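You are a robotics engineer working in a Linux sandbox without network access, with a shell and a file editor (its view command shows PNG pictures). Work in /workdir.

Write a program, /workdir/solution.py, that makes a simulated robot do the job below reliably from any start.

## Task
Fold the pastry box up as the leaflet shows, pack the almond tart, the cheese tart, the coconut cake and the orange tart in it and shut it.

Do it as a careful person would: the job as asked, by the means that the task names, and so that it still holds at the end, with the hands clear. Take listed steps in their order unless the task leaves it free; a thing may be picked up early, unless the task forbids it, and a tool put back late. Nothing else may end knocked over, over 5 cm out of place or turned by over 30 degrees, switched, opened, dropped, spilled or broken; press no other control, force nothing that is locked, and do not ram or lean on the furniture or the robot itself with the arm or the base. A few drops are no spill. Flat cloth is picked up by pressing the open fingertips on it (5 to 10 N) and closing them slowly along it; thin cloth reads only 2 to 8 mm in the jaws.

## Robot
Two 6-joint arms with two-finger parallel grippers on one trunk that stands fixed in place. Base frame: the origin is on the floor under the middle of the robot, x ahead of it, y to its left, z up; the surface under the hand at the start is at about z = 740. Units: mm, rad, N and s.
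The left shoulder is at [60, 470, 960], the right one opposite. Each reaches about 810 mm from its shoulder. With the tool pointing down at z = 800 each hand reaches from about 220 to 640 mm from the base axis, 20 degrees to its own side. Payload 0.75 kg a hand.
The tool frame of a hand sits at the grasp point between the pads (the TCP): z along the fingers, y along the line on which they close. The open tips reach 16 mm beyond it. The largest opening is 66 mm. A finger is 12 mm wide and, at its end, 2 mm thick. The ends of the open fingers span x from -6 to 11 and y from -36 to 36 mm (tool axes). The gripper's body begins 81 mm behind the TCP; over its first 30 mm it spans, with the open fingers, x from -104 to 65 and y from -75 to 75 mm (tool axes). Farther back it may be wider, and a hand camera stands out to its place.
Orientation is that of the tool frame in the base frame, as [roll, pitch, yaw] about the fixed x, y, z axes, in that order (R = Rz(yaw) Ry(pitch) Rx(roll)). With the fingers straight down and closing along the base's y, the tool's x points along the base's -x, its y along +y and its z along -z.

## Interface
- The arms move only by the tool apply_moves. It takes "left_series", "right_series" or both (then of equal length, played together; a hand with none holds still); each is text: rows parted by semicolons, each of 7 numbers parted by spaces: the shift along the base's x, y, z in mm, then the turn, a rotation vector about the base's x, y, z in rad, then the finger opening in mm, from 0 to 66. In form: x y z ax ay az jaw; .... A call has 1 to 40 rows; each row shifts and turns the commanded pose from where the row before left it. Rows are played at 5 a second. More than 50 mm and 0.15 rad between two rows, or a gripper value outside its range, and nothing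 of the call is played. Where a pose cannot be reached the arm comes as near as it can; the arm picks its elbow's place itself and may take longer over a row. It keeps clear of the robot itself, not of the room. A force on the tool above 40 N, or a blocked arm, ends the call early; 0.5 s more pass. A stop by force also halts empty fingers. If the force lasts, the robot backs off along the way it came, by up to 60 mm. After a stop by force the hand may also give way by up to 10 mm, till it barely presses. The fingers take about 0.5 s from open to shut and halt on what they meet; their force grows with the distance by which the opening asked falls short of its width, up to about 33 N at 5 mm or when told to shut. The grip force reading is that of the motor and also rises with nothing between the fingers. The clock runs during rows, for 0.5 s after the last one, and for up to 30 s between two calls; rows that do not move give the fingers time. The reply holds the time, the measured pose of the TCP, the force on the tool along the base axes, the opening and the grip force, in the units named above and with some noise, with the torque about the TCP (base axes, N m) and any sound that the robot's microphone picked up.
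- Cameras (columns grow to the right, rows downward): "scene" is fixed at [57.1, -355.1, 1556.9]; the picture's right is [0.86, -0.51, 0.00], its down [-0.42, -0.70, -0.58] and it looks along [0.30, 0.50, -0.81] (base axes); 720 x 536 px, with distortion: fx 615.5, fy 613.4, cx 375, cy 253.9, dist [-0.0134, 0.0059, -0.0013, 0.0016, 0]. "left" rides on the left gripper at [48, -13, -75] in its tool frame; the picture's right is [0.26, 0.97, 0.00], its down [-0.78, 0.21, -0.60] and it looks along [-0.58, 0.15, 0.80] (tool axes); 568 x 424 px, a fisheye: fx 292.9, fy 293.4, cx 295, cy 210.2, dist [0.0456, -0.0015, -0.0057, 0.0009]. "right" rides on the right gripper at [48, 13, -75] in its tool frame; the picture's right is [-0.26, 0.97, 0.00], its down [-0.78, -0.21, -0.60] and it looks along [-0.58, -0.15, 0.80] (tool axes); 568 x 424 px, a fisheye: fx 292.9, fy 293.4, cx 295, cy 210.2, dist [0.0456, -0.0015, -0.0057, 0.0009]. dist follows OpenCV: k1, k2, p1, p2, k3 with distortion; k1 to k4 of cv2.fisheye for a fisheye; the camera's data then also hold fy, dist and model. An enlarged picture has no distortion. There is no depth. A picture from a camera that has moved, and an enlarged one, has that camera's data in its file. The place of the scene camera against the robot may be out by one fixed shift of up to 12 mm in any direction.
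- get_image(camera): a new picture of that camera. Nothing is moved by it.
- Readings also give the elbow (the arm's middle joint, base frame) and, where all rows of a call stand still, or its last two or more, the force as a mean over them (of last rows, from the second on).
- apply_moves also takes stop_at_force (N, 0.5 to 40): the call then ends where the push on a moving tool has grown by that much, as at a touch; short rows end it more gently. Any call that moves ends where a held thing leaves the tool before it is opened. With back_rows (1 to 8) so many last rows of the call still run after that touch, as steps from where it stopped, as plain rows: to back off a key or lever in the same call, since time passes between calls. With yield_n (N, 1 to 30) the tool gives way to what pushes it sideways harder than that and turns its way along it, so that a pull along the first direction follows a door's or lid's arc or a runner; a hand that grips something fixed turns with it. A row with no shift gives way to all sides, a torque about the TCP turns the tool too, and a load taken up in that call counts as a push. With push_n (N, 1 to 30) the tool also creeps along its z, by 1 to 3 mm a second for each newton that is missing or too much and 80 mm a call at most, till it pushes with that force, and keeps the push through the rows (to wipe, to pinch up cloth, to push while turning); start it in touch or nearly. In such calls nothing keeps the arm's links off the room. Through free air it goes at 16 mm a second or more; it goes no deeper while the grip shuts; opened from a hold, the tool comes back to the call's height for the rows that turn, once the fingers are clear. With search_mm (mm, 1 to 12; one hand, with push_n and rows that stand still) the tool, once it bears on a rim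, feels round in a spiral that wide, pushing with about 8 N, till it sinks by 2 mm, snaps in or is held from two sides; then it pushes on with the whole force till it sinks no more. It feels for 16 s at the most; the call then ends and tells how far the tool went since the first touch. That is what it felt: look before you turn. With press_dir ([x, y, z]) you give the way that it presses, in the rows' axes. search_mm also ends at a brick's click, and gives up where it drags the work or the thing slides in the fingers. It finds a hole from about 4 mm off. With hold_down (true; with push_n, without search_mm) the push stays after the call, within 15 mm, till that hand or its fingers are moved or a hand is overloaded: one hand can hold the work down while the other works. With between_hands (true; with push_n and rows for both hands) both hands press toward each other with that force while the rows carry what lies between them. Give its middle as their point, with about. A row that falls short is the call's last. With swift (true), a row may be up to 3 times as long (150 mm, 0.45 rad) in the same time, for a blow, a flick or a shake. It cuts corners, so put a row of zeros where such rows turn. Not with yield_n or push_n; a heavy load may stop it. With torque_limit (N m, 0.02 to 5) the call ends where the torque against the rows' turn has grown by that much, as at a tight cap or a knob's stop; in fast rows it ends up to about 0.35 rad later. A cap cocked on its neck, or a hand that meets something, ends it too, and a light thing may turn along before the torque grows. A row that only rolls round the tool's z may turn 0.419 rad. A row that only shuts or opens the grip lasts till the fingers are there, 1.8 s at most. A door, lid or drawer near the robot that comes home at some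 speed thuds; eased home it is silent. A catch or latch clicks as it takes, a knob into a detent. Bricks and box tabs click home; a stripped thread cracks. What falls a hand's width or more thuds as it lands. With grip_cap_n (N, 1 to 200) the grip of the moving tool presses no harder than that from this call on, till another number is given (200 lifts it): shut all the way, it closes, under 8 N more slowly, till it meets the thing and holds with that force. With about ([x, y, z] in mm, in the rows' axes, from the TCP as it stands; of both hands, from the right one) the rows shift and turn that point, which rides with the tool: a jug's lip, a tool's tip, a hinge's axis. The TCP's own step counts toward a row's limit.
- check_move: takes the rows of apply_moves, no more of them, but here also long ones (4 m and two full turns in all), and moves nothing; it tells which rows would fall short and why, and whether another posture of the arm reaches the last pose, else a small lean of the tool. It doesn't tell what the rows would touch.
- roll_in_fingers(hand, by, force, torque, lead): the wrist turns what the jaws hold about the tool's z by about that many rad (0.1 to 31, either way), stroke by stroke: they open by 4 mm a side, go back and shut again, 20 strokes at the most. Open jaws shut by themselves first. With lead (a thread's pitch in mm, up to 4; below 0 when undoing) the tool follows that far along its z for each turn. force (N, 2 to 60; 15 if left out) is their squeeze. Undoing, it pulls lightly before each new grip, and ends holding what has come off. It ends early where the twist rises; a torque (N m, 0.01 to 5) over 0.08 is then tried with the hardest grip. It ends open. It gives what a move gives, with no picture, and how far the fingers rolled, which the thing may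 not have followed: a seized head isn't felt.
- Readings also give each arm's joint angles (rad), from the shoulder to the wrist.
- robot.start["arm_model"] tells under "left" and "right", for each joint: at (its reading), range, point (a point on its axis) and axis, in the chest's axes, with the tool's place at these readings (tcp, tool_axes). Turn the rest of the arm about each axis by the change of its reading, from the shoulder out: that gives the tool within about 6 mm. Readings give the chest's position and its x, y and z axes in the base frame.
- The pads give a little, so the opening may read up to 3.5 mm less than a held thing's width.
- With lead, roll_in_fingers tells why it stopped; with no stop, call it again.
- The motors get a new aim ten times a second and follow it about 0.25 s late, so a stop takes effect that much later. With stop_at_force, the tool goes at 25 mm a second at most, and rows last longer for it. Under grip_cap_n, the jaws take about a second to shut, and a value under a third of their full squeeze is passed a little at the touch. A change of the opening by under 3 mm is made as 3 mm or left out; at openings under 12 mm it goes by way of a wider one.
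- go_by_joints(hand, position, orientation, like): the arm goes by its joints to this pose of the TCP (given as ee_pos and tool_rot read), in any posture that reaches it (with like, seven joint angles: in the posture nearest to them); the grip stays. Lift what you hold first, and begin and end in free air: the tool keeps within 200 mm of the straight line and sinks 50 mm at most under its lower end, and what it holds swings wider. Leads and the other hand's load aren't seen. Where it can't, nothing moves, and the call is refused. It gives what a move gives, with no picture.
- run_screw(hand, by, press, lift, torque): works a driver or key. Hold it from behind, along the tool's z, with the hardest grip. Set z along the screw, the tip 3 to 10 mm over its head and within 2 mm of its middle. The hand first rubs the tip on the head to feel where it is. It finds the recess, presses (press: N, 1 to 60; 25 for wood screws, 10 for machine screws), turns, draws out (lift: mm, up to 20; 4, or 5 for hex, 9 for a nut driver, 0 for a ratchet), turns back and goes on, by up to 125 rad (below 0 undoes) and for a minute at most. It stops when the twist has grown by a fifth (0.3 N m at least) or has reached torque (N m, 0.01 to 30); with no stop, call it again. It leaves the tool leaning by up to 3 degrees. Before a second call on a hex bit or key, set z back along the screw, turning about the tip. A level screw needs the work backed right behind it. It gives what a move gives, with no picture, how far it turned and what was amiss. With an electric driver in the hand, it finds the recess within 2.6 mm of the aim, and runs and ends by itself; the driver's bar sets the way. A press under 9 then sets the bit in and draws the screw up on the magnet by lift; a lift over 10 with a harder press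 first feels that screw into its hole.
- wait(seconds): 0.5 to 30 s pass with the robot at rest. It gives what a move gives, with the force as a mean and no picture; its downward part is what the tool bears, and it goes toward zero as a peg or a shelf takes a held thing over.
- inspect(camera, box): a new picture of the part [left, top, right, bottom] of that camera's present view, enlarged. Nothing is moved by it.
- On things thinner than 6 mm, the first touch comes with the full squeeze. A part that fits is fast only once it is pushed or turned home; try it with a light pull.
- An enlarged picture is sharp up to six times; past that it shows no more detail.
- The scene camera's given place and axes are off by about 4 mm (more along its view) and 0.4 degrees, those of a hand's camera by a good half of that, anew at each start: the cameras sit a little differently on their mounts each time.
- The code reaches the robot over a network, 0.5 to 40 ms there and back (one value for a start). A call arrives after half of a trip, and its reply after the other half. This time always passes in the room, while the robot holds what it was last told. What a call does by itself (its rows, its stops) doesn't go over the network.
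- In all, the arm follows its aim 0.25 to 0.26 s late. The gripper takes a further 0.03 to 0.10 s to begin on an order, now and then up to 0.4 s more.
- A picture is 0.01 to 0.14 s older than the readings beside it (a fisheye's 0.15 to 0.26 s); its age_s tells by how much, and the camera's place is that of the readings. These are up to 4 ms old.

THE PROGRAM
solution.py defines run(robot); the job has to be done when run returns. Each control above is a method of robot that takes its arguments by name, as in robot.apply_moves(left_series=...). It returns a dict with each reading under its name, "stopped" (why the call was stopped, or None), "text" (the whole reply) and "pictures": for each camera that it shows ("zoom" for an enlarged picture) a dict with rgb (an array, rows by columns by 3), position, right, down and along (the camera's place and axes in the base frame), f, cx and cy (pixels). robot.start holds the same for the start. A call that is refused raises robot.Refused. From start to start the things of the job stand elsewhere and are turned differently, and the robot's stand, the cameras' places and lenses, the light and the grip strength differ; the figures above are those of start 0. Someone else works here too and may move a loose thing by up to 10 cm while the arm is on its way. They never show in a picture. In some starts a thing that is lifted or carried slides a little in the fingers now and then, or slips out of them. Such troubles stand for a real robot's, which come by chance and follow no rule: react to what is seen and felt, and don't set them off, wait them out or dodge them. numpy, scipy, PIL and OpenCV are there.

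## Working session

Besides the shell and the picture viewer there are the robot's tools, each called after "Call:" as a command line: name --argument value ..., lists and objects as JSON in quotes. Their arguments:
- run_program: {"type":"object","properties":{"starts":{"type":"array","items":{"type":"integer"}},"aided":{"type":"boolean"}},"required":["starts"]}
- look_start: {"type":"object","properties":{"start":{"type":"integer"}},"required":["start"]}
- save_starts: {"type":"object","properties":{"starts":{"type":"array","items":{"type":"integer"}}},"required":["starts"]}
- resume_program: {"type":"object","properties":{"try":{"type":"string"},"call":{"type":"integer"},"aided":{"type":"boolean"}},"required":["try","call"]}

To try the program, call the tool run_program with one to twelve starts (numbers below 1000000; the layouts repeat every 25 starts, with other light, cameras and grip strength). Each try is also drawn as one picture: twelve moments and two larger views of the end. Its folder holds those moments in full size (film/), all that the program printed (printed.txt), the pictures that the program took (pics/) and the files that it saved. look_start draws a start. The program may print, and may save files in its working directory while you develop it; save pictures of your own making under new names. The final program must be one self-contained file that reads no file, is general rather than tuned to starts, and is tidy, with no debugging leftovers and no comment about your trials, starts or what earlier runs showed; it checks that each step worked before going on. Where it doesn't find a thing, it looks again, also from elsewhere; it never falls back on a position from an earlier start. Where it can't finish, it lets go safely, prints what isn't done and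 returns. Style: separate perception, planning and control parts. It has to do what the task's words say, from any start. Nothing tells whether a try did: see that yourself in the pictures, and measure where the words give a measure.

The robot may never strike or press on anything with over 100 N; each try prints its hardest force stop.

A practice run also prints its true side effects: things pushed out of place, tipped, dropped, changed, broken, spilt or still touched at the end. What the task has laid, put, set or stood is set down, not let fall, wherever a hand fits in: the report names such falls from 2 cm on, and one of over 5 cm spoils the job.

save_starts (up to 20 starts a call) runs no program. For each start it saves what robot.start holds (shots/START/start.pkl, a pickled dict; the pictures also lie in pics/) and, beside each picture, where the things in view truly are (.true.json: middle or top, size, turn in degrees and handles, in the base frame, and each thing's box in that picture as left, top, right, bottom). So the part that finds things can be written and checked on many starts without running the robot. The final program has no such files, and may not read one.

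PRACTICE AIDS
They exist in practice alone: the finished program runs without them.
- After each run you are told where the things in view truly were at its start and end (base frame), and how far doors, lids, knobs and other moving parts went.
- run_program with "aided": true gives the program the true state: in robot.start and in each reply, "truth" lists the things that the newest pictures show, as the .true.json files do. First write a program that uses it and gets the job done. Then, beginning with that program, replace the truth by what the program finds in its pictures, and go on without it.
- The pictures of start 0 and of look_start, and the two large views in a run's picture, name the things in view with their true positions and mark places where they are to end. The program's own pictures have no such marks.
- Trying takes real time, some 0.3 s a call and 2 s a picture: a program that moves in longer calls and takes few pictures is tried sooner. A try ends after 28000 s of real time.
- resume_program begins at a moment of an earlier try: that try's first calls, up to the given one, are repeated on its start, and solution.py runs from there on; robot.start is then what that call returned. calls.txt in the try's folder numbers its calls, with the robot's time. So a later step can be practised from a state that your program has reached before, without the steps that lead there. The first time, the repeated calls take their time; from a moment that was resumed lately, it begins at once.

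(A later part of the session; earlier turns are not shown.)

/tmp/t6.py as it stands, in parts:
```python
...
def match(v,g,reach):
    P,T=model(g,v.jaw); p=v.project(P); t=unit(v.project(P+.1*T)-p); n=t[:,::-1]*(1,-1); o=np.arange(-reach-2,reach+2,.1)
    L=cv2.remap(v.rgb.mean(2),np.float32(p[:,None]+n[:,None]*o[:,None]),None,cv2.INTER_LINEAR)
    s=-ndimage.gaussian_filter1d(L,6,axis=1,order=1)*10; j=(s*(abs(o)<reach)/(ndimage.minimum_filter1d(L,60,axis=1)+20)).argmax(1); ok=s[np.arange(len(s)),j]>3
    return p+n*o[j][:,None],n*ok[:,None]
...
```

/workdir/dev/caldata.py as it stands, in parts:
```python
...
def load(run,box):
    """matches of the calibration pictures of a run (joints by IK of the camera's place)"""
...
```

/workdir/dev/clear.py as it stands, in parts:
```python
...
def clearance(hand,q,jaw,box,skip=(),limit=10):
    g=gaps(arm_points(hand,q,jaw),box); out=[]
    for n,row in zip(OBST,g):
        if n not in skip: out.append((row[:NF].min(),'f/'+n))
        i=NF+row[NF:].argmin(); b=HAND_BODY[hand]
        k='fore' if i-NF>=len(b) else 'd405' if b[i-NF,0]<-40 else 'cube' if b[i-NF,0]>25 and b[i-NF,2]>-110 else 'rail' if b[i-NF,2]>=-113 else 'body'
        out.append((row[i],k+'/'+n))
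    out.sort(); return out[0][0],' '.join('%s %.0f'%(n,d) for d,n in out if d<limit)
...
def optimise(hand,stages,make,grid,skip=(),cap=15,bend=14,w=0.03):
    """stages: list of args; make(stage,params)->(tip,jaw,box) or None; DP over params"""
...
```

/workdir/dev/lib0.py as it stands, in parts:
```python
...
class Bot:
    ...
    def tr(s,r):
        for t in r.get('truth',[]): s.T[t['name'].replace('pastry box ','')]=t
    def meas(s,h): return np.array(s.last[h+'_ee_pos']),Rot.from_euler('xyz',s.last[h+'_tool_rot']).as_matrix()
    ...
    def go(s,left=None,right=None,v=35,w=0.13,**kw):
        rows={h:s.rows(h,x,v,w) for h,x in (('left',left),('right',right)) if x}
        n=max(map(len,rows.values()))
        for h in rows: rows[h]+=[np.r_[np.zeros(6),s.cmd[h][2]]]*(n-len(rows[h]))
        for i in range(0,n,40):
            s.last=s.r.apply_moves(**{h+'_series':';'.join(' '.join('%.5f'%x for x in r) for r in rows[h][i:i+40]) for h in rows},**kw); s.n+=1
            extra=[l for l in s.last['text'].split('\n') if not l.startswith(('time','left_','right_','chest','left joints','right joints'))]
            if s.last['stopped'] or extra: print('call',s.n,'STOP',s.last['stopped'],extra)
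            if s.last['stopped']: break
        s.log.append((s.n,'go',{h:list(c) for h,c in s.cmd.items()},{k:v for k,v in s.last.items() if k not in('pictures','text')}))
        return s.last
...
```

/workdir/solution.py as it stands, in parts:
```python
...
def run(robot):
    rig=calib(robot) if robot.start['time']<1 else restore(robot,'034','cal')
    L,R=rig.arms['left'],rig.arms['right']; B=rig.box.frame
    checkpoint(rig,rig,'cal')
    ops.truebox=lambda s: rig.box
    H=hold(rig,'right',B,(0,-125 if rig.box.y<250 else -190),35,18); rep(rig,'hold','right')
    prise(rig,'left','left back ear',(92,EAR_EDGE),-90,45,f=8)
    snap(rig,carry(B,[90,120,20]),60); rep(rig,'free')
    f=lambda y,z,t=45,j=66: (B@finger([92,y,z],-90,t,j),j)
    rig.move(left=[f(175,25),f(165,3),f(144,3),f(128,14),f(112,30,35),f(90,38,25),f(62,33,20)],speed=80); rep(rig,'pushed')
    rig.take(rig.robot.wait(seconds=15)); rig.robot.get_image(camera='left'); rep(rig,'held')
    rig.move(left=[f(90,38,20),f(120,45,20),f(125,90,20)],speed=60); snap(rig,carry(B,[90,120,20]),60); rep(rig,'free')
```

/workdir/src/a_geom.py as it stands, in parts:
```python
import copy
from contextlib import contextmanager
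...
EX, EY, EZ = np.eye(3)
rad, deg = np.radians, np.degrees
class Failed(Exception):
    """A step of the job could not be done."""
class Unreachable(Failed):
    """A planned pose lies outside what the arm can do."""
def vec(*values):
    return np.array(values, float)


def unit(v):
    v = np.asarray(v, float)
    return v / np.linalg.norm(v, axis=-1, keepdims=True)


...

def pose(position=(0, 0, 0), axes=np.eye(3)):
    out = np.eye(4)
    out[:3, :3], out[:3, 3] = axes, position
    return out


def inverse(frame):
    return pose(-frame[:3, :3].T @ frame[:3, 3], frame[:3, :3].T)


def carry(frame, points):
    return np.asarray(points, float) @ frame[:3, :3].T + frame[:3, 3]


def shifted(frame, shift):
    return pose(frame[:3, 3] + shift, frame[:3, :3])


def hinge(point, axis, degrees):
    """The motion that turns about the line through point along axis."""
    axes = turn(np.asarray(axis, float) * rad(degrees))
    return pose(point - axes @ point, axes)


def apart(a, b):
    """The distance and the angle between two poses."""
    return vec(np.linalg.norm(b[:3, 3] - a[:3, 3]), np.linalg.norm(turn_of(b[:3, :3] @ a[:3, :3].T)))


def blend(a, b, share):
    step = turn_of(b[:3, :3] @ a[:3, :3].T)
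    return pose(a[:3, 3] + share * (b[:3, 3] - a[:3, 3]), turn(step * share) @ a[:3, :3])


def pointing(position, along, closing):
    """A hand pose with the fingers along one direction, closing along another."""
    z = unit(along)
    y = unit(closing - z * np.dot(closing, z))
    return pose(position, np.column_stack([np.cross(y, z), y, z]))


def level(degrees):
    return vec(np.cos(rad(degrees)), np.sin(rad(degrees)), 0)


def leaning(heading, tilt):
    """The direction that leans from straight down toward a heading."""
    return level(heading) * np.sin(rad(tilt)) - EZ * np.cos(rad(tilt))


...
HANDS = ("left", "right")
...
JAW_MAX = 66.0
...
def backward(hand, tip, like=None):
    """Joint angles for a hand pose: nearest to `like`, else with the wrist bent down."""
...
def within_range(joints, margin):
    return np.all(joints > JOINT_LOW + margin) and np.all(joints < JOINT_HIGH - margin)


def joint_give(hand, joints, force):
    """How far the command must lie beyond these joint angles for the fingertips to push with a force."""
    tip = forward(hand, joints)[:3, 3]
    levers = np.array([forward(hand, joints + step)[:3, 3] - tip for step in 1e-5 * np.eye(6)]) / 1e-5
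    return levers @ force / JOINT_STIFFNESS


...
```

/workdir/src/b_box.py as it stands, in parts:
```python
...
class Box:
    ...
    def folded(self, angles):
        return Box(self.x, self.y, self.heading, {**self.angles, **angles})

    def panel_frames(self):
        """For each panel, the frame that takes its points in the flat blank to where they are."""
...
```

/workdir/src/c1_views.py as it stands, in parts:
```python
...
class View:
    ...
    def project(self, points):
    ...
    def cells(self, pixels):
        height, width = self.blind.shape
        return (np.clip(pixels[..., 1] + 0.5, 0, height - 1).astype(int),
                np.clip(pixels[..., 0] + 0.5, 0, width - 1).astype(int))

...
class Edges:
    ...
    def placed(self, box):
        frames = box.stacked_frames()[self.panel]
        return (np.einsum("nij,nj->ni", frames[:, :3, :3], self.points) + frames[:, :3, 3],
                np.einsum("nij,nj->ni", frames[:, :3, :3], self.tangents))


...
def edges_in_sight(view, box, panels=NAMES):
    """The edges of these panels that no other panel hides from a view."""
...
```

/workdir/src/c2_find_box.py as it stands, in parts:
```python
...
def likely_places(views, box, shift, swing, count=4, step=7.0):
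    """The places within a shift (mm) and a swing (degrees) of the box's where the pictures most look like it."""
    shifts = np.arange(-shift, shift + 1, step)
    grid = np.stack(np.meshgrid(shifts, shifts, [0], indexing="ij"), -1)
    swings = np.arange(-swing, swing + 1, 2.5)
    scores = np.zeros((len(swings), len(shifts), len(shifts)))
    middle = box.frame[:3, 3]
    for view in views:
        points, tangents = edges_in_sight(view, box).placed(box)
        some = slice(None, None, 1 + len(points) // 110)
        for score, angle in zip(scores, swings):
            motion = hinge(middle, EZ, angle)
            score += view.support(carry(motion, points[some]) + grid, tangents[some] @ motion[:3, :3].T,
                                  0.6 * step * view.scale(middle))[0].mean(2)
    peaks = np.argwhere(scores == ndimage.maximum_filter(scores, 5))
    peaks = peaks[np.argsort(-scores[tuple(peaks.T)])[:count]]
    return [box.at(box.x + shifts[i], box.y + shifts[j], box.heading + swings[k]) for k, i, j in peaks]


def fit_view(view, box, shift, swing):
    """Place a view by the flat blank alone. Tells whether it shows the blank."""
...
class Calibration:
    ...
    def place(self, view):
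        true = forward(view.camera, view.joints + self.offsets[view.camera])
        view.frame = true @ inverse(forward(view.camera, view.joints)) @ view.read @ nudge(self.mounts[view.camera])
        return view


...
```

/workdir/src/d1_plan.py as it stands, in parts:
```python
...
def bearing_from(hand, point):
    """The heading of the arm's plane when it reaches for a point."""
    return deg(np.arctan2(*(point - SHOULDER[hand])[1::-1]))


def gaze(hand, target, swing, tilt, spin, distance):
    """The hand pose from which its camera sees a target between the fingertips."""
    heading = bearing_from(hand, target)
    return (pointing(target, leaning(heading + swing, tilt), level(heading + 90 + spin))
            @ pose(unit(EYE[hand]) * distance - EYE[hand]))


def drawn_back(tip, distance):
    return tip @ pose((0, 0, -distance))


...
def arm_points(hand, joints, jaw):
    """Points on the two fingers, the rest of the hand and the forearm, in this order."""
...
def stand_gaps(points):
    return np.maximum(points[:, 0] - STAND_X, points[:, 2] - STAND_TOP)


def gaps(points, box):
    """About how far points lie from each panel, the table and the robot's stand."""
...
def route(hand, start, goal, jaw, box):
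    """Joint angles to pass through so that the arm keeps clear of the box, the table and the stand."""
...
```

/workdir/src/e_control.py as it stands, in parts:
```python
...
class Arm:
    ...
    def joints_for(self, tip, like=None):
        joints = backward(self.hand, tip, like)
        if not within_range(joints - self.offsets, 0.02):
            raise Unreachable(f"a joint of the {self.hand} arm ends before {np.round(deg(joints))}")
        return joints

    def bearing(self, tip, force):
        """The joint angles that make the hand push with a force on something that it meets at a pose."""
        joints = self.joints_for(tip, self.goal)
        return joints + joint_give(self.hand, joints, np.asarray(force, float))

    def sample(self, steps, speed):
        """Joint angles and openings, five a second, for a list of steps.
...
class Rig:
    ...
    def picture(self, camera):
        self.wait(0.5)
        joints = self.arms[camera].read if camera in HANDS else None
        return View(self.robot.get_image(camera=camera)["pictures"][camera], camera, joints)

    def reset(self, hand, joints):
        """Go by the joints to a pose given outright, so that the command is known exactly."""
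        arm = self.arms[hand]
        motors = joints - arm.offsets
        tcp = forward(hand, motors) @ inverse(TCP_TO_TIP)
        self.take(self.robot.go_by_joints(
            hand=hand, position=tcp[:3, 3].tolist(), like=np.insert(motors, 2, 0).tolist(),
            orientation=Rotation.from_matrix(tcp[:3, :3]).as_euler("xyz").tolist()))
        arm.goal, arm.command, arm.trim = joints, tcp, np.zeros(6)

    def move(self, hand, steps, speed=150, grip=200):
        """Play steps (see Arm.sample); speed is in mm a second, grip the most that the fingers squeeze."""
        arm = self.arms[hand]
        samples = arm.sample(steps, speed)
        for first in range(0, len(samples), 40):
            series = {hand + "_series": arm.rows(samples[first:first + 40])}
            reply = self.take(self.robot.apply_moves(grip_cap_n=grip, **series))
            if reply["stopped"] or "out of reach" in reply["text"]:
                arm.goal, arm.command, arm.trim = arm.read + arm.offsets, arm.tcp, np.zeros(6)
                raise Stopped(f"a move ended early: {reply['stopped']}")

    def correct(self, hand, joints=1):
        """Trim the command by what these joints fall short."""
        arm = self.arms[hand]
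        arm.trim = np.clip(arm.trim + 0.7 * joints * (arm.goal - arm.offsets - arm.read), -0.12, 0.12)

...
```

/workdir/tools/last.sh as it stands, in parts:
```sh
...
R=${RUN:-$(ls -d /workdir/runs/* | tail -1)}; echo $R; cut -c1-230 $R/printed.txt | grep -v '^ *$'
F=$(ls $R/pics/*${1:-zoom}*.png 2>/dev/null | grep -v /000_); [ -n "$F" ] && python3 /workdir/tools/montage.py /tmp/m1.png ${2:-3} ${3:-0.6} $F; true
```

```bash
cd /workdir; cat > src/d2_plan_folds.py <<'E'
# ---------------------------------------------------------------------------
# Planning: the hands' poses for each fold. A crease keeps only about two thirds
# of a bend, and that only if it is held a while, so each one is bent well past square.
# ---------------------------------------------------------------------------

# Where the box is stood so that the left hand can work on it and the right one hold it: x, y and heading.
BACK_WALL_PLACE, LEFT_SIDE_PLACE, RIGHT_SIDE_PLACE = (305, 300, -18), (375, 290, -15), (375, 205, 165)
BOX_GAZES = [(-70, 40, 20, 370), (-20, 12, -20, 370), (-110, 28, -10, 390), (-50, 45, 60, 420)]
END = {"back": 1, "front": -1}


def by_finger(point, heading, tilt, jaw, flip=1, finger=-1):
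    """The pose of a hand that leans along its closing line, with its rear (-1) or fore (1) fingertip at a point."""
    return pointing(point, leaning(heading, tilt), -flip * level(heading)) @ pose((0, finger * flip * jaw / 2, 0))


def swung(name, angle, point):
    """Where a point of a panel goes as its crease bends."""
    return carry(hinge(PANELS[name].pivot, PANELS[name].axis, angle), point)


def first_workable(hand, options, jaw, box):
    """The first of several lists of poses that the arm can take with all but its fingers clear."""
    for poses in options:
        try:
            postures = [backward(hand, tip) for tip in poses]
        except Unreachable:
            continue
        if all(within_range(joints, 0.15) and gaps(arm_points(hand, joints, jaw)[2 * len(FINGER):], box).min() > 5
               for joints in postures):
            return poses
    raise Unreachable(f"the {hand} hand has no room")


def holding_down(box, force):
    """The pose in which the right hand's open fingers hold the flat right side on the table."""
    for swing in (0, 20, 40, 60):
        for y, tilt in itertools.product((-125, -190, -50), (20, 30, 40)):
            point = carry(box.frame, (0, y, CARD))
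            heading = bearing_from("right", point) + swing
            tip = pointing(point, leaning(heading, tilt), level(heading + 90))
            try:
                joints = backward("right", tip)
                backward("right", shifted(tip, 25 * level(heading - swing) + 100 * EZ))
            except Unreachable:
                continue
            pressed = joints + joint_give("right", joints, -force * EZ)
            if min(stand_gaps(arm_points("right", q, JAW_MAX)).min() for q in (joints, pressed)) > 25:
                return tip
    raise Unreachable("the right hand cannot hold the blank")


def prising(box, name, point):
    """Poses in which a fingertip comes down beside a flat panel's edge, meets it and takes it up."""
    heading = -90 * np.sign(point[1])
    edge, out = vec(*point, 0), -level(heading)
    way = [edge + 10 * out + 60 * EZ, edge + 8 * out + 12 * EZ, edge + 6 * out - 2 * EZ,
           *(swung(name, angle, edge) for angle in (0, 15, 30, 45)), edge + 20 * out + 55 * EZ]
    return first_workable("left", ([box.frame @ by_finger(p, heading, 12, JAW_MAX, flip) for p in way]
                                   for flip in (1, -1)), JAW_MAX, box)


def wall_grip(box, wall, wall_angle, ear_angle):
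    """The pose of the hand that has a wall by its left ear."""
    end, ear = END[wall], f"left {wall} ear"
    grip = pointing((end * (WALL_X + 27), 115, CARD / 2), -level(90 - 38 * end), end * EZ)
    return box.folded({wall: wall_angle, ear: ear_angle}).panel_frames()[ear] @ grip


def wall_push(box, wall, angle):
    """The pose of the shut fingers that push a wall over to an angle."""
    end = END[wall]
    tilt = np.interp(angle, (70, 145), (50, 28) if wall == "back" else (25, 15))
    along = leaning(90 + 90 * end, tilt)
    return box.frame @ pointing(swung(wall, angle, (end * (WALL_X + 49), 22, -4)), along, EY)


def ear_push(box, side, angle):
    """The pose of the shut fingers that push a back ear round, low down so that its wall stays up."""
    s = SIGN[side]
    heading = s * np.interp(angle, (-15, 55, 120, 146), (-100, -80, -75, -63))
    point = vec(WALL_X - 51 * np.sin(rad(angle)), s * (EAR_Y + 51 * np.cos(rad(angle))), 12)
    return box.frame @ pointing(point, leaning(heading, 40), s * level(heading))


def ear_grip(box, side, angle):
    """The pose of the hand that has a front ear from above."""
    s, ear = SIGN[side], f"{side} front ear"
    return box.folded({ear: angle}).panel_frames()[ear] @ pointing((-WALL_X - 35, s * 122, CARD / 2), EX, -s * EZ)
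E
sed -i 's/^import copy$/import copy\nimport itertools/' src/a_geom.py
cat > src/f1_worker.py <<'E'
# ---------------------------------------------------------------------------
# Control: looking at the box, getting about it and holding it
# ---------------------------------------------------------------------------

class Worker:
    """The rig together with what it knows of itself and of the box."""

    def __init__(self, robot):
        self.rig = Rig(robot)
        self.left, self.right = self.rig.arms.values()
        self.box = self.calibration = None

    def travel(self, hand, target, jaw=JAW_MAX, then=()):
        """Go to a pose or to joint angles by a free way."""
        arm = self.rig.arms[hand]
        goal = target if target.ndim == 1 else arm.joints_for(target)
        way = route(hand, arm.goal, goal, max(jaw, arm.jaw), self.box)
        arm.trim = np.zeros(6)
        self.rig.move(hand, [*way[:-1], (goal, jaw), *then], 230)

    def view_from(self, hand, tip):
        self.travel(hand, tip)
        return self.calibration.place(self.rig.picture(hand))

    def find_blank(self):
        for camera in ("scene", *HANDS):
            view, guess = self.rig.picture(camera), Box(345, 200, 0)
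            if fit_view(view, guess, 190, 55):
                frame = view.read @ inverse(view.frame) @ guess.frame
                return Box(*frame[:2, 3], deg(np.arctan2(frame[1, 0], frame[0, 0])))
        return None

    def calibrate(self):
        """Find the flat blank, and learn from it where the hands truly are."""
        self.box = self.find_blank()
        for hand in HANDS:
            self.rig.reset(hand, PARKED[hand])
        self.box = self.box or self.find_blank()
        if self.box is None:
            raise Failed("the flat box is not to be seen")
        views = []
        for hand in HANDS[::-1]:
            for spec in CALIBRATION_GAZES[hand]:
                self.travel(hand, gaze(hand, carry(self.box.frame, (30, 0, 0)), *spec))
                view = self.rig.picture(hand)
                views += [view] * bool(fit_view(view, self.box, 70, 12.5))
                view.maps.clear()
            if sum(view.camera == hand for view in views) < 4:
                raise Failed(f"the {hand} hand's camera does not find the flat box")
            if hand == "right":
                self.travel(hand, PARKED[hand])
        self.calibration, self.box, agreed = calibrate(views, self.box)
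        if np.sort(agreed)[2] < 0.55:
            raise Failed("the pictures of the flat box disagree")
        for hand in HANDS:
            self.rig.arms[hand].calibrate(self.calibration.offsets[hand])

    def look(self, unsure=None, expected=None):
        """Find the box anew; unsure gives the range in which to seek the angles of creases just moved."""
        self.box = self.box.folded(expected or {})
        views = []
        for specs in (BOX_GAZES[:2], BOX_GAZES[2:]):
            tips = [gaze("left", carry(self.box.frame, (0, 0, 20)) + 30 * EY, *spec) for spec in specs]
            tips.sort(key=lambda tip: apart(tip, self.left.aim) @ (1, 300))
            views += [self.view_from("left", tip) for tip in tips]
            box, agreed = follow_box(views, self.box, unsure or {})
            if agreed > 0.5:
                self.box = box
                return box.angles
        raise Failed("the box is not to be seen")

    @contextmanager
    def held_down(self, force=18):
        """Keep the box still with the right hand on its flat right side."""
        tip = holding_down(self.box, force)
        self.travel("right", shifted(tip, 80 * EZ), then=[shifted(tip, 12 * EZ)])
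        self.rig.move("right", [tip, self.right.bearing(tip, -force * EZ)], 60)
        yield
        self.rig.move("right", [self.right.joints_for(tip)], 80)
        self.rig.move("right", [shifted(tip, 80 * EZ)])
        self.travel("right", PARKED["right"])
E
cat > src/f2_job.py <<'E'
# ---------------------------------------------------------------------------
# The job
# ---------------------------------------------------------------------------

CREASE_TIME = 11


class Job(Worker):

    def expect(self, name, low, high=180):
        if not low <= self.box.angles[name] <= high:
            raise Failed(f"the {name} stands at {self.box.angles[name]:.0f} degrees")

    def pinch(self, hand="left"):
        self.rig.move(hand, [0, 0])
        if not 0.7 < self.rig.arms[hand].opening < 14:
            raise Failed("the fingers have missed the card")

    def prise(self, name, point):
        """Raise a flat panel by the friction of a fingertip on its edge; it stays a little raised."""
        above, near, down, *arc, away = prising(self.box, name, point)
        toward_holder = unit((self.right.tip - down)[:3, 3] * (1, 1, 0))
        force = 7.5 * unit(toward_holder - np.sign(point[1]) * self.box.frame[:3, 1])
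        self.travel("left", above, then=[near])
        self.rig.move("left", [down], 40)
        self.rig.move("left", [self.left.bearing(arc[0], force - 3 * EZ)], 40)
        self.rig.move("left", [self.left.bearing(tip, force) for tip in arc[1:]], 200)
        self.rig.move("left", [away])

    def raise_wall(self, wall, place):
        """Take a wall by its left ear, bring the box to a place and fold the wall up."""
        ear = f"left {wall} ear"
        with self.held_down():
            self.prise(ear, (92 * END[wall], EAR_EDGE))
            self.look({ear: (0, 70)}, {ear: 25})
            self.expect(ear, 14)
            grip = wall_grip(self.box, wall, 0, 54)
            self.travel("left", drawn_back(grip, 70), 56)
            self.rig.move("left", [grip], 100)
            self.rig.move("left", [25, 15, 8, 3], 100)
            self.pinch()
        self.box = self.box.at(*place)
        self.rig.move("left", [wall_grip(self.box, wall, 0, 54)], 90)
        way = [wall_grip(self.box, wall, *angles) for angles in ((20, 48), (45, 35), (70, 15), (90, 0), (115, -8), (134, -12))]
        self.rig.move("left", way)
        self.rig.wait(5)
        rest = wall_grip(self.box, wall, 78, 3)
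        self.rig.move("left", [way[-2], way[-3], rest, 30, drawn_back(rest, 70)])
        self.look({wall: (0, 100), ear: (-21, 45)}, {wall: 70, ear: 3, "lid": self.box.angles["lid"] or 2, f"right {wall} ear": -1})
        self.expect(wall, 50)

    def square_wall(self, wall):
        """Press a raised wall so far over that it springs back to square."""
        start = self.box.angles[wall] - 22
        first = wall_push(self.box, wall, start)
        aside = self.box.frame[:3, :3] @ (vec(25, 200, 15) if wall == "back" else vec(0, 0, 60))
        with self.held_down():
            self.travel("left", shifted(first, aside), 0, then=[first])
            self.rig.move("left", [wall_push(self.box, wall, angle) for angle in np.linspace(start, 142, 7)[1:]], 90)
            for angle in (148, 152, 155, 158, 161):
                self.rig.move("left", [wall_push(self.box, wall, angle)], 40)
                self.rig.wait(1)
                reached = min(np.arange(120, 165, 0.5), key=lambda a: abs(wall_push(self.box, wall, a) - self.left.tip)[2, 3])
                note(self, "reached", reached)
                if reached > 151 or np.linalg.norm(self.left.force) > 27:
                    break
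            self.rig.wait(CREASE_TIME - 2)
            self.rig.move("left", [wall_push(self.box, wall, angle) for angle in (135, 120, 105)], 80)
            self.rig.move("left", [wall_push(self.box, wall, angle) for angle in (90, 72)], 25)
            self.rig.move("left", [first, shifted(first, aside)], 200)
        ears = {f"{side} {wall} ear": (-30, 30) for side in SIGN}
        self.look({wall: (60, 100), **ears, **({"lid": (-6, 30)} if wall == "back" else {})}, {wall: 87})
        self.expect(wall, 83)

    def fold_back_ear(self, side):
        ear = f"{side} back ear"
        start = self.box.angles[ear] - 22
        way = [ear_push(self.box, side, angle) for angle in np.linspace(start, 146, 9)]
        self.travel("left", drawn_back(way[0], 70), 0, then=way[:1])
        for part in (way[1:4], way[4:6], way[6:8], way[8:]):
            self.rig.move("left", part, 100)
            self.rig.correct("left", SIDEWAYS_JOINTS)
        self.rig.wait(CREASE_TIME)
        clear = ear_push(self.box, side, 65)
        self.rig.move("left", [ear_push(self.box, side, 120), ear_push(self.box, side, 92), clear, drawn_back(clear, 80)])
        self.box = self.box.folded({ear: 90})

    def fold_front_ear(self, side):
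        ear = f"{side} front ear"
        way = [ear_grip(self.box, side, angle) for angle in np.linspace(self.box.angles[ear], 152, 9)]
        self.travel("left", drawn_back(way[0], 55), 30)
        self.rig.move("left", [way[0]], 100)
        self.pinch()
        self.rig.move("left", way[1:])
        self.rig.wait(CREASE_TIME)
        rest = ear_grip(self.box, side, 91)
        self.rig.move("left", [ear_grip(self.box, side, 130), ear_grip(self.box, side, 110), rest, 22, drawn_back(rest, 60)])
        self.box = self.box.folded({ear: 90})

    def fold_ears(self, side):
        with self.held_down():
            self.fold_back_ear(side)
            self.fold_front_ear(side)
        self.look({f"{side} {wall} ear": (0, 120) for wall in END})

    def steps(self):
        return [
            ("finding the flat box", self.calibrate),
            ("raising the back wall", lambda: self.raise_wall("back", BACK_WALL_PLACE)),
            ("squaring the back wall", lambda: self.square_wall("back")),
            ("raising the front wall", lambda: self.raise_wall("front", LEFT_SIDE_PLACE)),
            ("squaring the front wall", lambda: self.square_wall("front")),
            ("folding the left ears", lambda: self.fold_ears("left")),
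        ]
E
cat > dev/harness.py <<'E'
"""dev harness: loads src/*.py into one namespace, wraps robot for logging, truth and checkpoints"""
import glob,pickle,os,sys,time,copy,traceback
for _f in sorted(glob.glob((os.environ.get('SRC') or '/workdir/src')+'/*.py')): exec(compile(open(_f).read(),_f,'exec'),globals())
np.set_printoptions(precision=1,suppress=True,linewidth=200)
SHORT={'front wall':'F','back wall':'B','lid':'lid','tuck flap':'tuck','left front ear':'LF','right front ear':'RF','left back ear':'LB','right back ear':'RB','left outer wall':'Lo','left wall top':'Lt','left inner wall':'Li','right outer wall':'Ro','right wall top':'Rt','right inner wall':'Ri','left lid wing':'Lw','right lid wing':'Rw'}
LONG={'F':'front','B':'back','lid':'lid','tuck':'tuck','LF':'left front ear','RF':'right front ear','LB':'left back ear','RB':'right back ear','Lo':'left outer','Lt':'left top','Li':'left inner','Ro':'right outer','Rt':'right top','Ri':'right inner','Lw':'left wing','Rw':'right wing'}
DEV={'verbose':0,'job':None,'shown':{}}
class Spy:
    def __init__(s,robot,n=0):
        s.r=robot; s.start=robot.start; s.Refused=robot.Refused; s.n=n; s.T={}; s.fresh=set(); s.note(robot.start)
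    def note(s,r):
        if 'truth' in r:
            s.fresh=set()
            for t in r['truth']: k=t['name'].replace('pastry box ',''); k=SHORT.get(k,k); s.T[k]=t; s.fresh.add(k)
    def __getattr__(s,name):
        if name.startswith('__'): raise AttributeError(name)
        def f(**kw):
            r=getattr(s.r,name)(**kw); s.n+=1; s.note(r); s.last=r
            if name in('apply_moves','go_by_joints','wait'):
                extra=[l[:170] for l in r['text'].split('\n') if not l.startswith(('time','left_','right_','chest','left joints','right joints'))]
                if r['stopped'] or extra: print('  call',s.n,'NOTE',str(r['stopped'])[:90],extra)
            return r
        return f
    def changes(s):
        b=s.T.get('pastry box')
        if not b: return ''
        now={'box':(*[int(x) for x in b['centre']],int(b['yaw']+90),int(b['tilt'])),**{k:s.T[k]['now'] for k in LONG if k in s.T}}; old=DEV['shown']
        ch={k:v for k,v in now.items() if np.abs(np.subtract(v,old.get(k,0))).max()>1.2}; old.update(ch)
        return ' '.join('%s=%s'%(k,str(v).replace(' ','')) for k,v in ch.items())
def note(job,*a): print('   ',job.rig.robot.n,*a)
def state(rig,hand,tag=''):
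    a=rig.arms[hand]; B=DEV['job'].box.frame; f=lambda v: ' '.join('%.0f'%x for x in v)
    print(' ',rig.robot.n,tag+hand[0],'[%s] e[%s] F%.0f j%.1f'%(f(carry(inverse(B),a.tip[:3,3])),f(B[:3,:3].T@(a.tip-a.aim)[:3,3]),np.linalg.norm(a.force),a.opening),rig.robot.changes())
def wrapm(cls,name,after):
    old=getattr(cls,name)
    def f(self,*a,**k):
        r=old(self,*a,**k); after(self,r,*a,**k); return r
    setattr(cls,name,f)
def _moved(rig,r,hand,*a,**k):
    if DEV['verbose'] and sys._getframe(2).f_code.co_name not in('travel','held_down'): state(rig,hand)
wrapm(Rig,'move',_moved)
wrapm(Rig,'wait',lambda rig,r,s: DEV['verbose'] and s>.6 and state(rig,'left','wait '))
_follow=follow_box
def follow_box(views,box,unsure):
    t=time.time(); b,a=_follow(views,box,unsure); job=DEV['job']
    if job and '/runs/' in os.getcwd():
        s=job.rig.robot; T=s.T; tb=T.get('pastry box')
        print(' ',s.n,'LOOK %.2f'%a,vec(*b.place),vec(*tb['centre'][:2],tb['yaw']+90) if tb else '',' '.join('%s=%.0f%s'%(k,b.angles[n],'(%.0f)'%T[k]['now'] if k in T and abs(T[k]['now']-b.angles[n])>1.5 else '') for k,n in LONG.items() if abs(b.angles[n])>1.5 or k in T and abs(T[k]['now'])>2),'%.1fs'%(time.time()-t))
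        vs=[copy.copy(v) for v in views]
        for v in vs: v.maps={}; v.rgb=v.rgb.astype(np.uint8); v.shade=v.shade.astype(np.float16)
        pickle.dump((vs,box,unsure,b,dict(T)),open('look_%03d.pkl'%s.n,'wb'))
    return b,a
def loadlook(f):
    vs,*r=pickle.load(open(f,'rb'))
    for v in vs: v.shade=v.shade.astype(np.float32); v.rgb=v.rgb.astype(np.float32)
    return (vs,*r)
def snap(job,X=(0,0,40),half=150):
    p=job.scene; c=np.array([p['right'],p['down'],p['along']])@(carry(job.box.frame,X)-p['position']); u,v=p['f']*c[0]/c[2]+p['cx'],p['f']*c[1]/c[2]+p['cy']; h=half*p['f']/c[2]
    job.rig.robot.inspect(camera='scene',box=[int(x) for x in (max(0,u-h*4/3),max(0,v-h),min(719,u+h*4/3),min(535,v+h))])
def checkpoint(job,name):
    r=job.rig.robot; job.rig.robot=None; pickle.dump((job,r.n,r.T),open('ck_%s.pkl'%name,'wb')); job.rig.robot=r; print('== ck',name,'call',r.n,'t',job.rig.time)
def restore(robot,run,name):
    job,n,T=pickle.load(open(glob.glob('/workdir/runs/%s*/ck_%s.pkl'%(run,name))[0],'rb')); s=Spy(robot,n); s.T={**T,**s.T}
    job.rig.robot=s; DEV['job']=job; return job
def guarded(f):
    def run(robot):
        try: f(robot)
        except Exception: print(''.join(l for l in traceback.format_exc().splitlines(True) if '^^' not in l and 'harness.py' not in l and 'r=old' not in l)[-700:])
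        print(' '*3000)
    return run
def drive(robot,run=None,first=0,last=99,verbose=1):
    """run steps first..last-1, from checkpoint `first` of a run"""
    if run: job=restore(robot,run,first)
    else: job=DEV['job']=Job(Spy(robot)); job.scene={k:v for k,v in robot.start['pictures']['scene'].items() if k!='rgb'}
    for i,(name,step) in list(enumerate(job.steps()))[first:last]:
        DEV['verbose']=verbose and i>=verbose; print('##',i,name); step(); checkpoint(job,i+1)
    DEV['verbose']=1
    return job
sys.path.insert(0,'/workdir/tools')
def overlay(view,box,k=1):
    v=cv2.resize(view.rgb[:,:,::-1].astype(np.uint8),None,fx=k,fy=k).copy()
    for a in view.project(edges_in_sight(view,box).placed(box)[0]):
        if np.abs(a).max()<3000: cv2.circle(v,tuple(np.rint((a+.5)*k-.5).astype(int).tolist()),1,(255,0,0) if view.blind[view.cells(a)] else (0,0,255),-1)
    return v
E
cat > dev/dry.py <<'E'
"""kinematic dry run: dry.py [-v] [first step] layouts..."""
from clear import *
import harness as H
LAY=[(307,180,0),(311,190,37),(382,119,27),(356,138,15),(392,252,34),(391,218,27),(324,266,0),(371,314,-32),(317,289,18),(392,125,28),(317,126,20),(394,248,11),(370,218,23),(298,160,-5),(307,248,-31),(331,312,-3),(320,123,7),(325,208,-16),(337,141,-26),(340,333,-27),(355,163,15),(354,265,-25),(344,112,-22),(303,73,-10),(327,240,31)]
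V={'on':False}
class DryRig(Rig):
    def __init__(s):
        s.arms={h:Arm(h) for h in HANDS}; s.time=0; s.heard='click'; s.robot=s; s.n=0
        for h,a in s.arms.items(): a.goal=a.read=PARKED[h]; a.force=np.zeros(3)
    def wait(s,t): s.time+=t
    def move(s,hand,steps,speed=150,grip=200,**k):
        a=s.arms[hand]; sm=a.sample(steps,speed); s.time+=len(sm)/5+.5; s.n+=1
        qs=np.array([q for q,j in sm]); who=sys._getframe(1).f_code.co_name
        st=min(stand_gaps(arm_points(hand,q,j)).min() for q,j in sm); warn=''
        if st<12: warn+=' STAND %.0f'%st
        if not all(within_range(q,.12) for q in qs): warn+=' NEARLIMIT'
        if np.abs(qs[:,4]).min()<rad(10): warn+=' SINGULAR'
        if V['on']:
            c=min(clearance(hand,q,j,s.job.box) for q,j in sm)[1]
            print('  ',who,hand[0],len(sm),deg(qs[-1]).round().astype(int),c[:90],warn)
        elif warn: print('  ',who,hand[0],deg(qs[-1]).round().astype(int),warn)
        a.goal=a.read=sm[-1][0]; a.jaw=sm[-1][1]; a.opening=max(a.jaw,2)
class DryJob(Job):
    def __init__(s,lay):
        s.rig=DryRig(); s.rig.job=s; s.left,s.right=s.rig.arms.values(); s.box=Box(*lay)
    def view_from(s,hand,tip): s.travel(hand,tip); s.rig.time+=.5
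H.follow_box=lambda views,box,unsure:(box,1)
H.note=lambda *a:None
if __name__=='__main__':
    a=sys.argv[1:]; first=int(a[0]); 
    for l in [int(x) for x in a[1:]] or range(25):
        job=DryJob(LAY[l]); print('layout',l)
        try:
            for i,(name,step) in list(enumerate(job.steps()))[1:(2 if first<0 else 99)]:
                V['on']=0<first<=i
                if V['on']: print('##',i,name,'t=%.0f'%job.rig.time)
                step()
        except Failed as e: print('FAILED',name,e,[f.name for f in traceback.extract_tb(e.__traceback__)][2:])
    print('t',job.rig.time)
E
tools/py dev/dry.py 1 3; tools/py dev/dry.py -1
```

```text
layout 3
## 1 raising the back wall t=0
   travel r 15 [56 48 74  0 38  0] f/right outer 10 f/right top 10 
   held_down r 5 [56 51 76  0 38  0] f/table -31 f/right inner -1 f/right outer -1 f/right front ear 2 f/right top 3 f/floor 10 
   travel l 11 [ 22  26 116  18  32  23]  
   prise l 2 [ 23  28 116  19  30  22] f/table -2 f/left back ear 5 f/back 9 
   prise l 5 [ 27  28 114  23  31  23] f/table -2 f/left back ear 1 f/back 10 
   prise l 3 [ 29  23 111  20  38  29]  
   prise l 3 [ 21  18 117  16  39  24]  
   travel l 9 [  2  -4 121  37  83 -34]  
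   travel l 8 [ 35 -24 130   7  65 -33]  
   travel l 36 [  4  46  82  40  87 171]   NEARLIMIT
   raise_wall l 4 [  9  47  90  44  78 168] f/left back ear -1 f/table 1  NEARLIMIT
   raise_wall l 5 [  9  47  90  44  78 168] f/left back ear -1 f/table 10 
   pinch l 2 [  9  47  90  44  78 168] f/left back ear 7 
   held_down r 3 [56 49 74  0 37  0] f/table -21 f/right inner -0 f/right outer -0 f/right top 2 f/floor 8 f/right front ear 9 
   held_down r 3 [56 41 73  0 46  0]  
   travel r 13 [ 15 -10  90   0  90   0]  
   raise_wall l 6 [  5  56  70  18 101 150] f/left back ear 7 
   raise_wall l 23 [-18  37 122  64  63 -32] d405/table 3 
   raise_wall l 14 [-16  41  93  37  87  49] d405/table 1 f/left back ear 3 
   travel l 14 [-39 -19 136  25  95 -54]  
   travel l 8 [  2 -56 146   9  82 -48]  
## 2 squaring the back wall t=56
FAILED squaring the back wall the right hand cannot hold the blank ['square_wall', '__enter__', 'held_down', 'holding_down']
t 55.9
layout 0
layout 1
layout 2
   travel l [  2  40  95  46  77 173]  NEARLIMIT
   raise_wall l [  9  43  99  52  69 169]  NEARLIMIT
   raise_wall l [  9  43  99  52  69 169]  NEARLIMIT
   pinch l [  9  43  99  52  69 169]  NEARLIMIT
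layout 3
   travel l [  4  46  82  40  87 171]  NEARLIMIT
   raise_wall l [  9  47  90  44  78 168]  NEARLIMIT
layout 4
FAILED raising the back wall the right hand cannot hold the blank ['raise_wall', '__enter__', 'held_down', 'holding_down']
layout 5
   held_down r [56 65 58  0 26  0]  NEARLIMIT
   held_down r [56 62 56  0 22  0]  NEARLIMIT
layout 6
layout 7
   held_down r [ 62  65  57  36  44 -77]  NEARLIMIT
FAILED raising the back wall the left arm is too short for [559. 358. 806.] ['raise_wall', 'travel', 'joints_for', 'backward']
layout 8
   held_down r [65 67 52  0 28  0]  NEARLIMIT
   held_down r [65 64 51  0 25  0]  NEARLIMIT
layout 9
   travel l [  1  40  93  46  78 173]  NEARLIMIT
   raise_wall l [  8  44  98  52  69 170]  NEARLIMIT
   raise_wall l [  8  44  98  52  69 170]  NEARLIMIT
   pinch l [  8  44  98  52  69 170]  NEARLIMIT
   raise_wall l [  5  56  70  18 101 150]  NEARLIMIT
layout 10
layout 11
   held_down r [59 64 58  0 26  0]  NEARLIMIT
   travel l [ -6  57  59  32 104 168]  NEARLIMIT
   held_down r [59 62 56  0 22  0]  NEARLIMIT
layout 12
   held_down r [58 65 52  0 40  0]  NEARLIMIT
   held_down r [58 62 50  0 37  0]  NEARLIMIT
layout 13
layout 14
FAILED raising the back wall the right hand cannot hold the blank ['raise_wall', '__enter__', 'held_down', 'holding_down']
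layout 15
   travel r [68 64 49  0 27  0]  NEARLIMIT
   held_down r [68 68 50  0 29  0]  NEARLIMIT
   held_down r [68 65 49  0 26  0]  NEARLIMIT
layout 16
   travel l [  9  47  79  38  90 170]  NEARLIMIT
   raise_wall l [ 14  48  88  42  80 167]  NEARLIMIT
layout 17
FAILED raising the back wall a joint of the left arm ends before [ 10.  71.  30.  28. 122. 167.] ['raise_wall', 'travel', 'joints_for']
layout 18
FAILED raising the back wall the left arm is too short for [520. 204. 806.] ['raise_wall', 'travel', 'joints_for', 'backward']
layout 19
FAILED raising the back wall the right hand cannot hold the blank ['raise_wall', '__enter__', 'held_down', 'holding_down']
layout 20
   travel l [  1  45  83  38  89 169]  NEARLIMIT
   raise_wall l [  6  47  91  42  79 166]  NEARLIMIT
layout 21
   held_down r [ 65  65  53  14  43 -35]  NEARLIMIT
FAILED raising the back wall the left arm is too short for [536. 332. 806.] ['raise_wall', 'travel', 'joints_for', 'backward']
layout 22
FAILED raising the back wall the left arm is too short for [522. 188. 806.] ['raise_wall', 'travel', 'joints_for', 'backward']
layout 23
FAILED raising the back wall a joint of the left arm ends before [ 21.  66.  40.  37. 109. 179.] ['raise_wall', 'travel', 'joints_for']
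layout 24
t 57.3
```

```bash
cd /workdir
cat > /tmp/t3.py <<'E'
from clear import *
def grip(box,wall,a,t,beta,flip):
    e=END[wall]; ear=f'left {wall} ear'
    return box.folded({wall:a,ear:t}).panel_frames()[ear]@pointing((e*(WALL_X+27),115,CARD/2),-level(90-beta*e),flip*e*EZ)
way=((0,54),(20,48),(45,35),(57,25),(70,15),(90,0),(102,-4),(115,-8),(134,-12))
def scan(wall,W,beta,flip):
    b=Box(*W,{'back':88} if wall=='front' else {}); qs=[]; cl=[]
    try:
        qs.append(backward('left',drawn_back(grip(b,wall,0,54,beta,flip),55)))
        for a,t in way:
            qs.append(backward('left',grip(b,wall,a,t,beta,flip),qs[-1])); cl.append(clearance('left',qs[-1],3,b.folded({wall:a,f'left {wall} ear':t}),(wall,f'left {wall} ear'),9)+((a,t),))
    except Unreachable: return
    q=deg(qs); m=np.minimum(q-deg(JOINT_LOW),deg(JOINT_HIGH)-q).min(0)
    try: holding_down(b,18); h=''
    except Unreachable: h='NOHOLD'
    if m.min()>3: print(wall,W,beta,flip,m.round(),'q4min %.0f'%q[:,4].min(),min(cl)[1:],h)
for x in (300,315):
  for hd in (-10,0,10):
    for beta in (38,45):
      for flip in (1,): scan('back',(x,290,hd),beta,flip)
for x in (360,385):
  for hd in (-25,-15,-5):
    for beta in (38,45):
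      for flip in (1,): scan('front',(x,290,hd),beta,flip)
E
tools/py /tmp/t3.py
```

```text
back (300, 290, -10) 38 1 [155.  16.  47. 102.  21.  21.] q4min 59 ('d405/table 2 cube/left wing 7', (102, -4)) 
back (300, 290, -10) 45 1 [156.   9.  41.  94.  12.  19.] q4min 53 ('cube/left wing -1', (90, 0)) 
back (300, 290, 0) 38 1 [151.  22.  37.  92.  28.  20.] q4min 57 ('d405/table 2 cube/left wing 7', (102, -4)) 
back (300, 290, 0) 45 1 [153.  16.  32.  82.  20.  18.] q4min 50 ('cube/left wing -1', (90, 0)) 
back (300, 290, 10) 38 1 [147.  27.  28.  80.  35.  20.] q4min 52 ('d405/table 2 cube/left wing 7', (102, -4)) 
back (300, 290, 10) 45 1 [150.  22.  24.  69.  27.  18.] q4min 47 ('cube/left wing -1', (90, 0)) 
back (315, 290, -10) 38 1 [156.  13.  50. 102.  18.  20.] q4min 60 ('d405/table 2 cube/left wing 7', (102, -4)) 
back (315, 290, -10) 45 1 [157.   6.  44.  95.   8.  18.] q4min 53 ('cube/left wing -1', (90, 0)) 
back (315, 290, 0) 38 1 [152.  20.  40.  92.  26.  19.] q4min 57 ('d405/table 2 cube/left wing 7', (102, -4)) 
back (315, 290, 0) 45 1 [154.  13.  35.  83.  17.  17.] q4min 50 ('cube/left wing -1', (90, 0)) 
back (315, 290, 10) 38 1 [149.  25.  31.  80.  33.  19.] q4min 53 ('d405/table 2 cube/left wing 7', (102, -4)) 
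back (315, 290, 10) 45 1 [152.  20.  26.  69.  25.  17.] q4min 47 ('cube/left wing -1', (90, 0)) 
front (360, 290, -25) 38 1 [135.  24.  28.  89.  38.  50.] q4min 47 ('d405/table 2', (102, -4)) 
front (360, 290, -25) 45 1 [130.  25.  25.  80.  39.  37.] q4min 45 ('', (134, -12)) 
front (360, 290, -15) 38 1 [130.  28.  17.  71.  45.  36.] q4min 42 ('d405/table 2', (102, -4)) 
front (360, 290, -15) 45 1 [124.  29.  13.  63.  46.  23.] q4min 42 ('body/stand -8', (0, 54)) 
front (360, 290, -5) 38 1 [126.  32.   6.  49.  52.  22.] q4min 40 ('cube/stand -19', (0, 54)) 
front (385, 290, -25) 38 1 [139.  21.  32.  89.  35.  55.] q4min 48 ('d405/table 2', (102, -4)) 
front (385, 290, -25) 45 1 [134.  22.  28.  80.  35.  42.] q4min 45 ('', (134, -12)) 
front (385, 290, -15) 38 1 [136.  25.  21.  71.  42.  42.] q4min 42 ('d405/table 2', (102, -4)) 
front (385, 290, -15) 45 1 [131.  26.  17.  61.  42.  29.] q4min 42 ('body/stand 2', (0, 54)) 
front (385, 290, -5) 38 1 [135.  30.   9.  49.  50.  30.] q4min 39 ('body/stand -5', (0, 54)) 
front (385, 290, -5) 45 1 [130.  31.   5.  40.  50.  18.] q4min 41 ('body/stand -18', (0, 54)) 
```

```bash
cd /workdir; cat > tools/sub.py <<'E'
"""helpers for editing src: rep(file, old, new), fn(file, name, new_source)"""
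import re,glob
def path(f): return glob.glob('/workdir/src/%s*.py'%f)[0] if '/' not in f else '/workdir/'+f
def rep(f,a,b):
    p=path(f); s=open(p).read(); assert s.count(a)==1,(f,a,s.count(a)); open(p,'w').write(s.replace(a,b))
def fn(f,src,name=None,before=None):
    """replace (or add) the def/class that src defines; empty src with name deletes"""
    p=path(f); L=open(p).read().split('\n'); src=src.strip('\n')
    name=name or re.search(r'(?:def|class) (\w+)',src).group(1)
    find=lambda n:[i for i,l in enumerate(L) if re.match(r'\s*(def|class) %s\b'%n,l) and (not src or len(l)-len(l.lstrip())==len(src)-len(src.lstrip()))]
    gap=['']*(1 if src.startswith(' ') else 2); hit=find(name)
    if not hit:
        if before:
            i=find(before)[0]; i-=L[i-1].strip().startswith('@'); L[i:i]=src.split('\n')+gap
        else:
            while L and not L[-1]: L.pop()
            L+=gap+src.split('\n')+['']
    else:
        i=hit[0]; ind=len(L[i])-len(L[i].lstrip()); j=i+1
        while j<len(L) and (not L[j].strip() or len(L[j])-len(L[j].lstrip())>ind): j+=1
        if src:
            while not L[j-1].strip(): j-=1
        i-=L[i-1].strip().startswith('@'); L[i:j]=src.split('\n') if src else []
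    open(p,'w').write('\n'.join(L))
E
tools/py - <<'E'
from sub import *
rep('d2',"(305, 300, -18), (375, 290, -15), (375, 205, 165)","(305, 288, 2), (378, 288, -20), (375, 205, 165)")
fn('d2','''
def holding_down(box, force):
    """The pose in which the right hand's open fingers hold a flat part of the blank on the table."""
    spots = [("right outer", (0, -125)), ("right inner", (0, -190)), ("floor", (0, -50)),
             ("back", (97, -60)), ("right front ear", (-97, -120))]
    points = [carry(box.frame, (*spot, CARD)) for name, spot in spots if box.panel_frames()[name][2, 2] > 0.995]
    for swing, point, tilt in itertools.product((0, 20, 40), points, (20, 30, 40, 50)):
        heading = bearing_from("right", point) + swing
        tip = pointing(point, leaning(heading, tilt), level(heading + 90))
        try:
            joints = backward("right", tip)
        except Unreachable:
            continue
        postures = joints, joints + joint_give("right", joints, -force * EZ)
        if all(within_range(q, 0.08) and stand_gaps(arm_points("right", q, JAW_MAX)).min() > 20 for q in postures):
            return tip
    raise Unreachable("the right hand cannot hold the blank")
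''')
fn('d2','''
def wall_grip(box, wall, wall_angle=0, ear_angle=54, slant=39):
    """The pose of the hand that has a wall by its left ear, its fingers slanting toward the wall's crease."""
    end, ear = END[wall], f"left {wall} ear"
    grip = pointing((end * (WALL_X + 32), 116, CARD / 2), -level(90 - slant * end), end * EZ)
    return box.folded({wall: wall_angle, ear: ear_angle}).panel_frames()[ear] @ grip
''')
fn('d2','''
def carrying_slant(box, wall, place):
    """The slant with which the hand can both take a wall's ear and bring the blank to a place."""
    for slant in (39, 20, 0, -20):
        grips = [wall_grip(there, wall, slant=slant) for there in (box, box.at(*place))]
        spins = [workable("left", [grip, drawn_back(grip, 55)], JAW_MAX, box.at(0, 0, 0)) for grip in grips]
        if all(spins):
            return slant
    raise Unreachable("the left hand cannot take the blank")
''',before='wall_push')
fn('d2','''
def workable(hand, poses, jaw, box):
    """Whether the arm can go through these poses with all but its fingers clear."""
    joints = None
    for tip in poses:
        try:
            joints = backward(hand, tip, joints)
        except Unreachable:
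            return False
        if not within_range(joints, 0.2) or gaps(arm_points(hand, joints, jaw)[2 * len(FINGER):], box).min() < 4:
            return False
    return True
''',before='first_workable')
fn('d2','''
def first_workable(hand, options, jaw, box):
    for poses in options:
        if workable(hand, poses, jaw, box):
            return poses
    raise Unreachable(f"the {hand} hand has no room")
''')
fn('d2','''
def carrying(box, place):
    """Poses in which the hand comes to the raised back ear, has it, and has brought the flat blank to a place."""
    def poses(slant, roll):
        grip, there = (wall_grip(state, "back", slant=slant) @ hinge(np.zeros(3), EZ, roll)
                       for state in (box, box.at(*place)))
        return [drawn_back(grip, 55), grip, blend(grip, there, 0.5), there]

    return first_workable("left", itertools.starmap(poses, itertools.product((0, -25, 25), (0, 180))), JAW_MAX, box)
''',name='carrying_slant')
fn('f2','''
    def raise_ear(self, wall):
        ear = f"left {wall} ear"
        if self.box.angles[ear] < 14:
            self.prise(ear, (92 * END[wall], EAR_EDGE))
            self.look({ear: (0, 70)}, {ear: 25})
        self.expect(ear, 14)

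    def take_ear(self, grip):
        self.travel("left", drawn_back(grip, 55), 56)
        self.rig.move("left", [grip], 100)
        self.rig.move("left", [25, 15, 8, 3], 100)
        self.pinch()

    def bring_blank(self):
        """Slide the flat blank to where there is room to fold it."""
        with self.held_down():
            self.raise_ear("back")
            _, grip, _, there = carrying(self.box, BACK_WALL_PLACE)
            self.take_ear(grip)
        self.box = self.box.at(*BACK_WALL_PLACE)
        self.rig.move("left", [there], 90)
        self.rig.move("left", [15, 35, 56, drawn_back(there, 55)])
        self.look()

    def raise_wall(self, wall, place):
        """Take a wall by its left ear, bring the box to a place and fold the wall up."""
        ear = f"left {wall} ear"
        with self.held_down():
            self.raise_ear(wall)
            self.take_ear(wall_grip(self.box, wall))
        self.box = self.box.at(*place)
        self.rig.move("left", [wall_grip(self.box, wall)], 90)
        way = [wall_grip(self.box, wall, *angles) for angles in ((20, 48), (45, 35), (70, 15), (90, 0), (115, -8), (134, -12))]
        self.rig.move("left", way)
        self.rig.wait(5)
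        rest = wall_grip(self.box, wall, 78, 3)
        self.rig.move("left", [way[-2], way[-3], rest, 30, drawn_back(rest, 70)])
        self.look({wall: (0, 100), ear: (-21, 45)}, {wall: 70, ear: 3, "lid": self.box.angles["lid"] or 2, f"right {wall} ear": -1})
        self.expect(wall, 50)
''',name='raise_wall')
rep('f2','''            ("raising the back wall"''','''            ("bringing the blank into reach", self.bring_blank),
            ("raising the back wall"''')
E
sed -i 's/within_range(q,.12) for q in qs/within_range(q,.075) for q in qs/' dev/dry.py
tools/py dev/dry.py 3 3 | grep -v ' r '; tools/py dev/dry.py -1 | grep -B1 -v layout
```

```text
layout 3
## 3 squaring the back wall t=91
   travel l 17 [ 16  57  66  14 105  16] fore/tuck 2 
   square_wall l 6 [ 22  32 106  12  70  17] f/back -1 f/lid -1 cube/lid 0 fore/tuck 5 
   square_wall l 1 [ 22  31 107  12  68  17] body/lid -1 f/lid 0 fore/tuck 1 rail/left wing 5 
   square_wall l 1 [ 23  31 107  12  67  17] body/lid 0 fore/tuck 0 f/lid 1 rail/left wing 6 
   square_wall l 3 [19 41 90 13 87 16] body/tuck -1 f/lid -1 rail/left wing -1 rail/lid -1 f/back 6 
   square_wall l 7 [ 17  52  73  15 102  16] f/back -1 cube/lid -0 f/lid -0 fore/tuck 4 
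   square_wall l 7 [ -5  55  67  -3 108  -3] fore/tuck 2 
   travel l 10 [-35 -19 136  26  94 -52]  
   travel l 8 [  6 -54 145   9  81 -46]  
## 4 raising the front wall t=131
FAILED raising the front wall the left hand has no room ['raise_wall', 'raise_ear', 'prise', 'prising', 'first_workable']
t 136.60000000000002
layout 1
   take_ear l [ 11  16 154 126  29 104]  STAND 5
   take_ear l [ 11  16 154 126  29 104]  STAND 5
   pinch l [ 11  16 154 126  29 104]  STAND 5
   bring_blank l [ -9  27 123  52  48 131]  STAND 12
--
layout 8
   travel r [65 60 63  0  7  0]  SINGULAR
   held_down r [65 64 64  0 10  0]  SINGULAR
   held_down r [65 62 62  0  6  0]  SINGULAR
   held_down r [65 52 65  0 13  0]  SINGULAR
--
layout 15
   travel r [68 61 61  0  8  0]  SINGULAR
   held_down r [68 65 63  0 11  0]  SINGULAR
   held_down r [68 62 61  0  7  0]  SINGULAR
   held_down r [68 53 63  0 14  0]  SINGULAR
--
layout 19
FAILED bringing the blank into reach the right hand cannot hold the blank ['__enter__', 'held_down', 'holding_down']
--
layout 24
t 49.6
```

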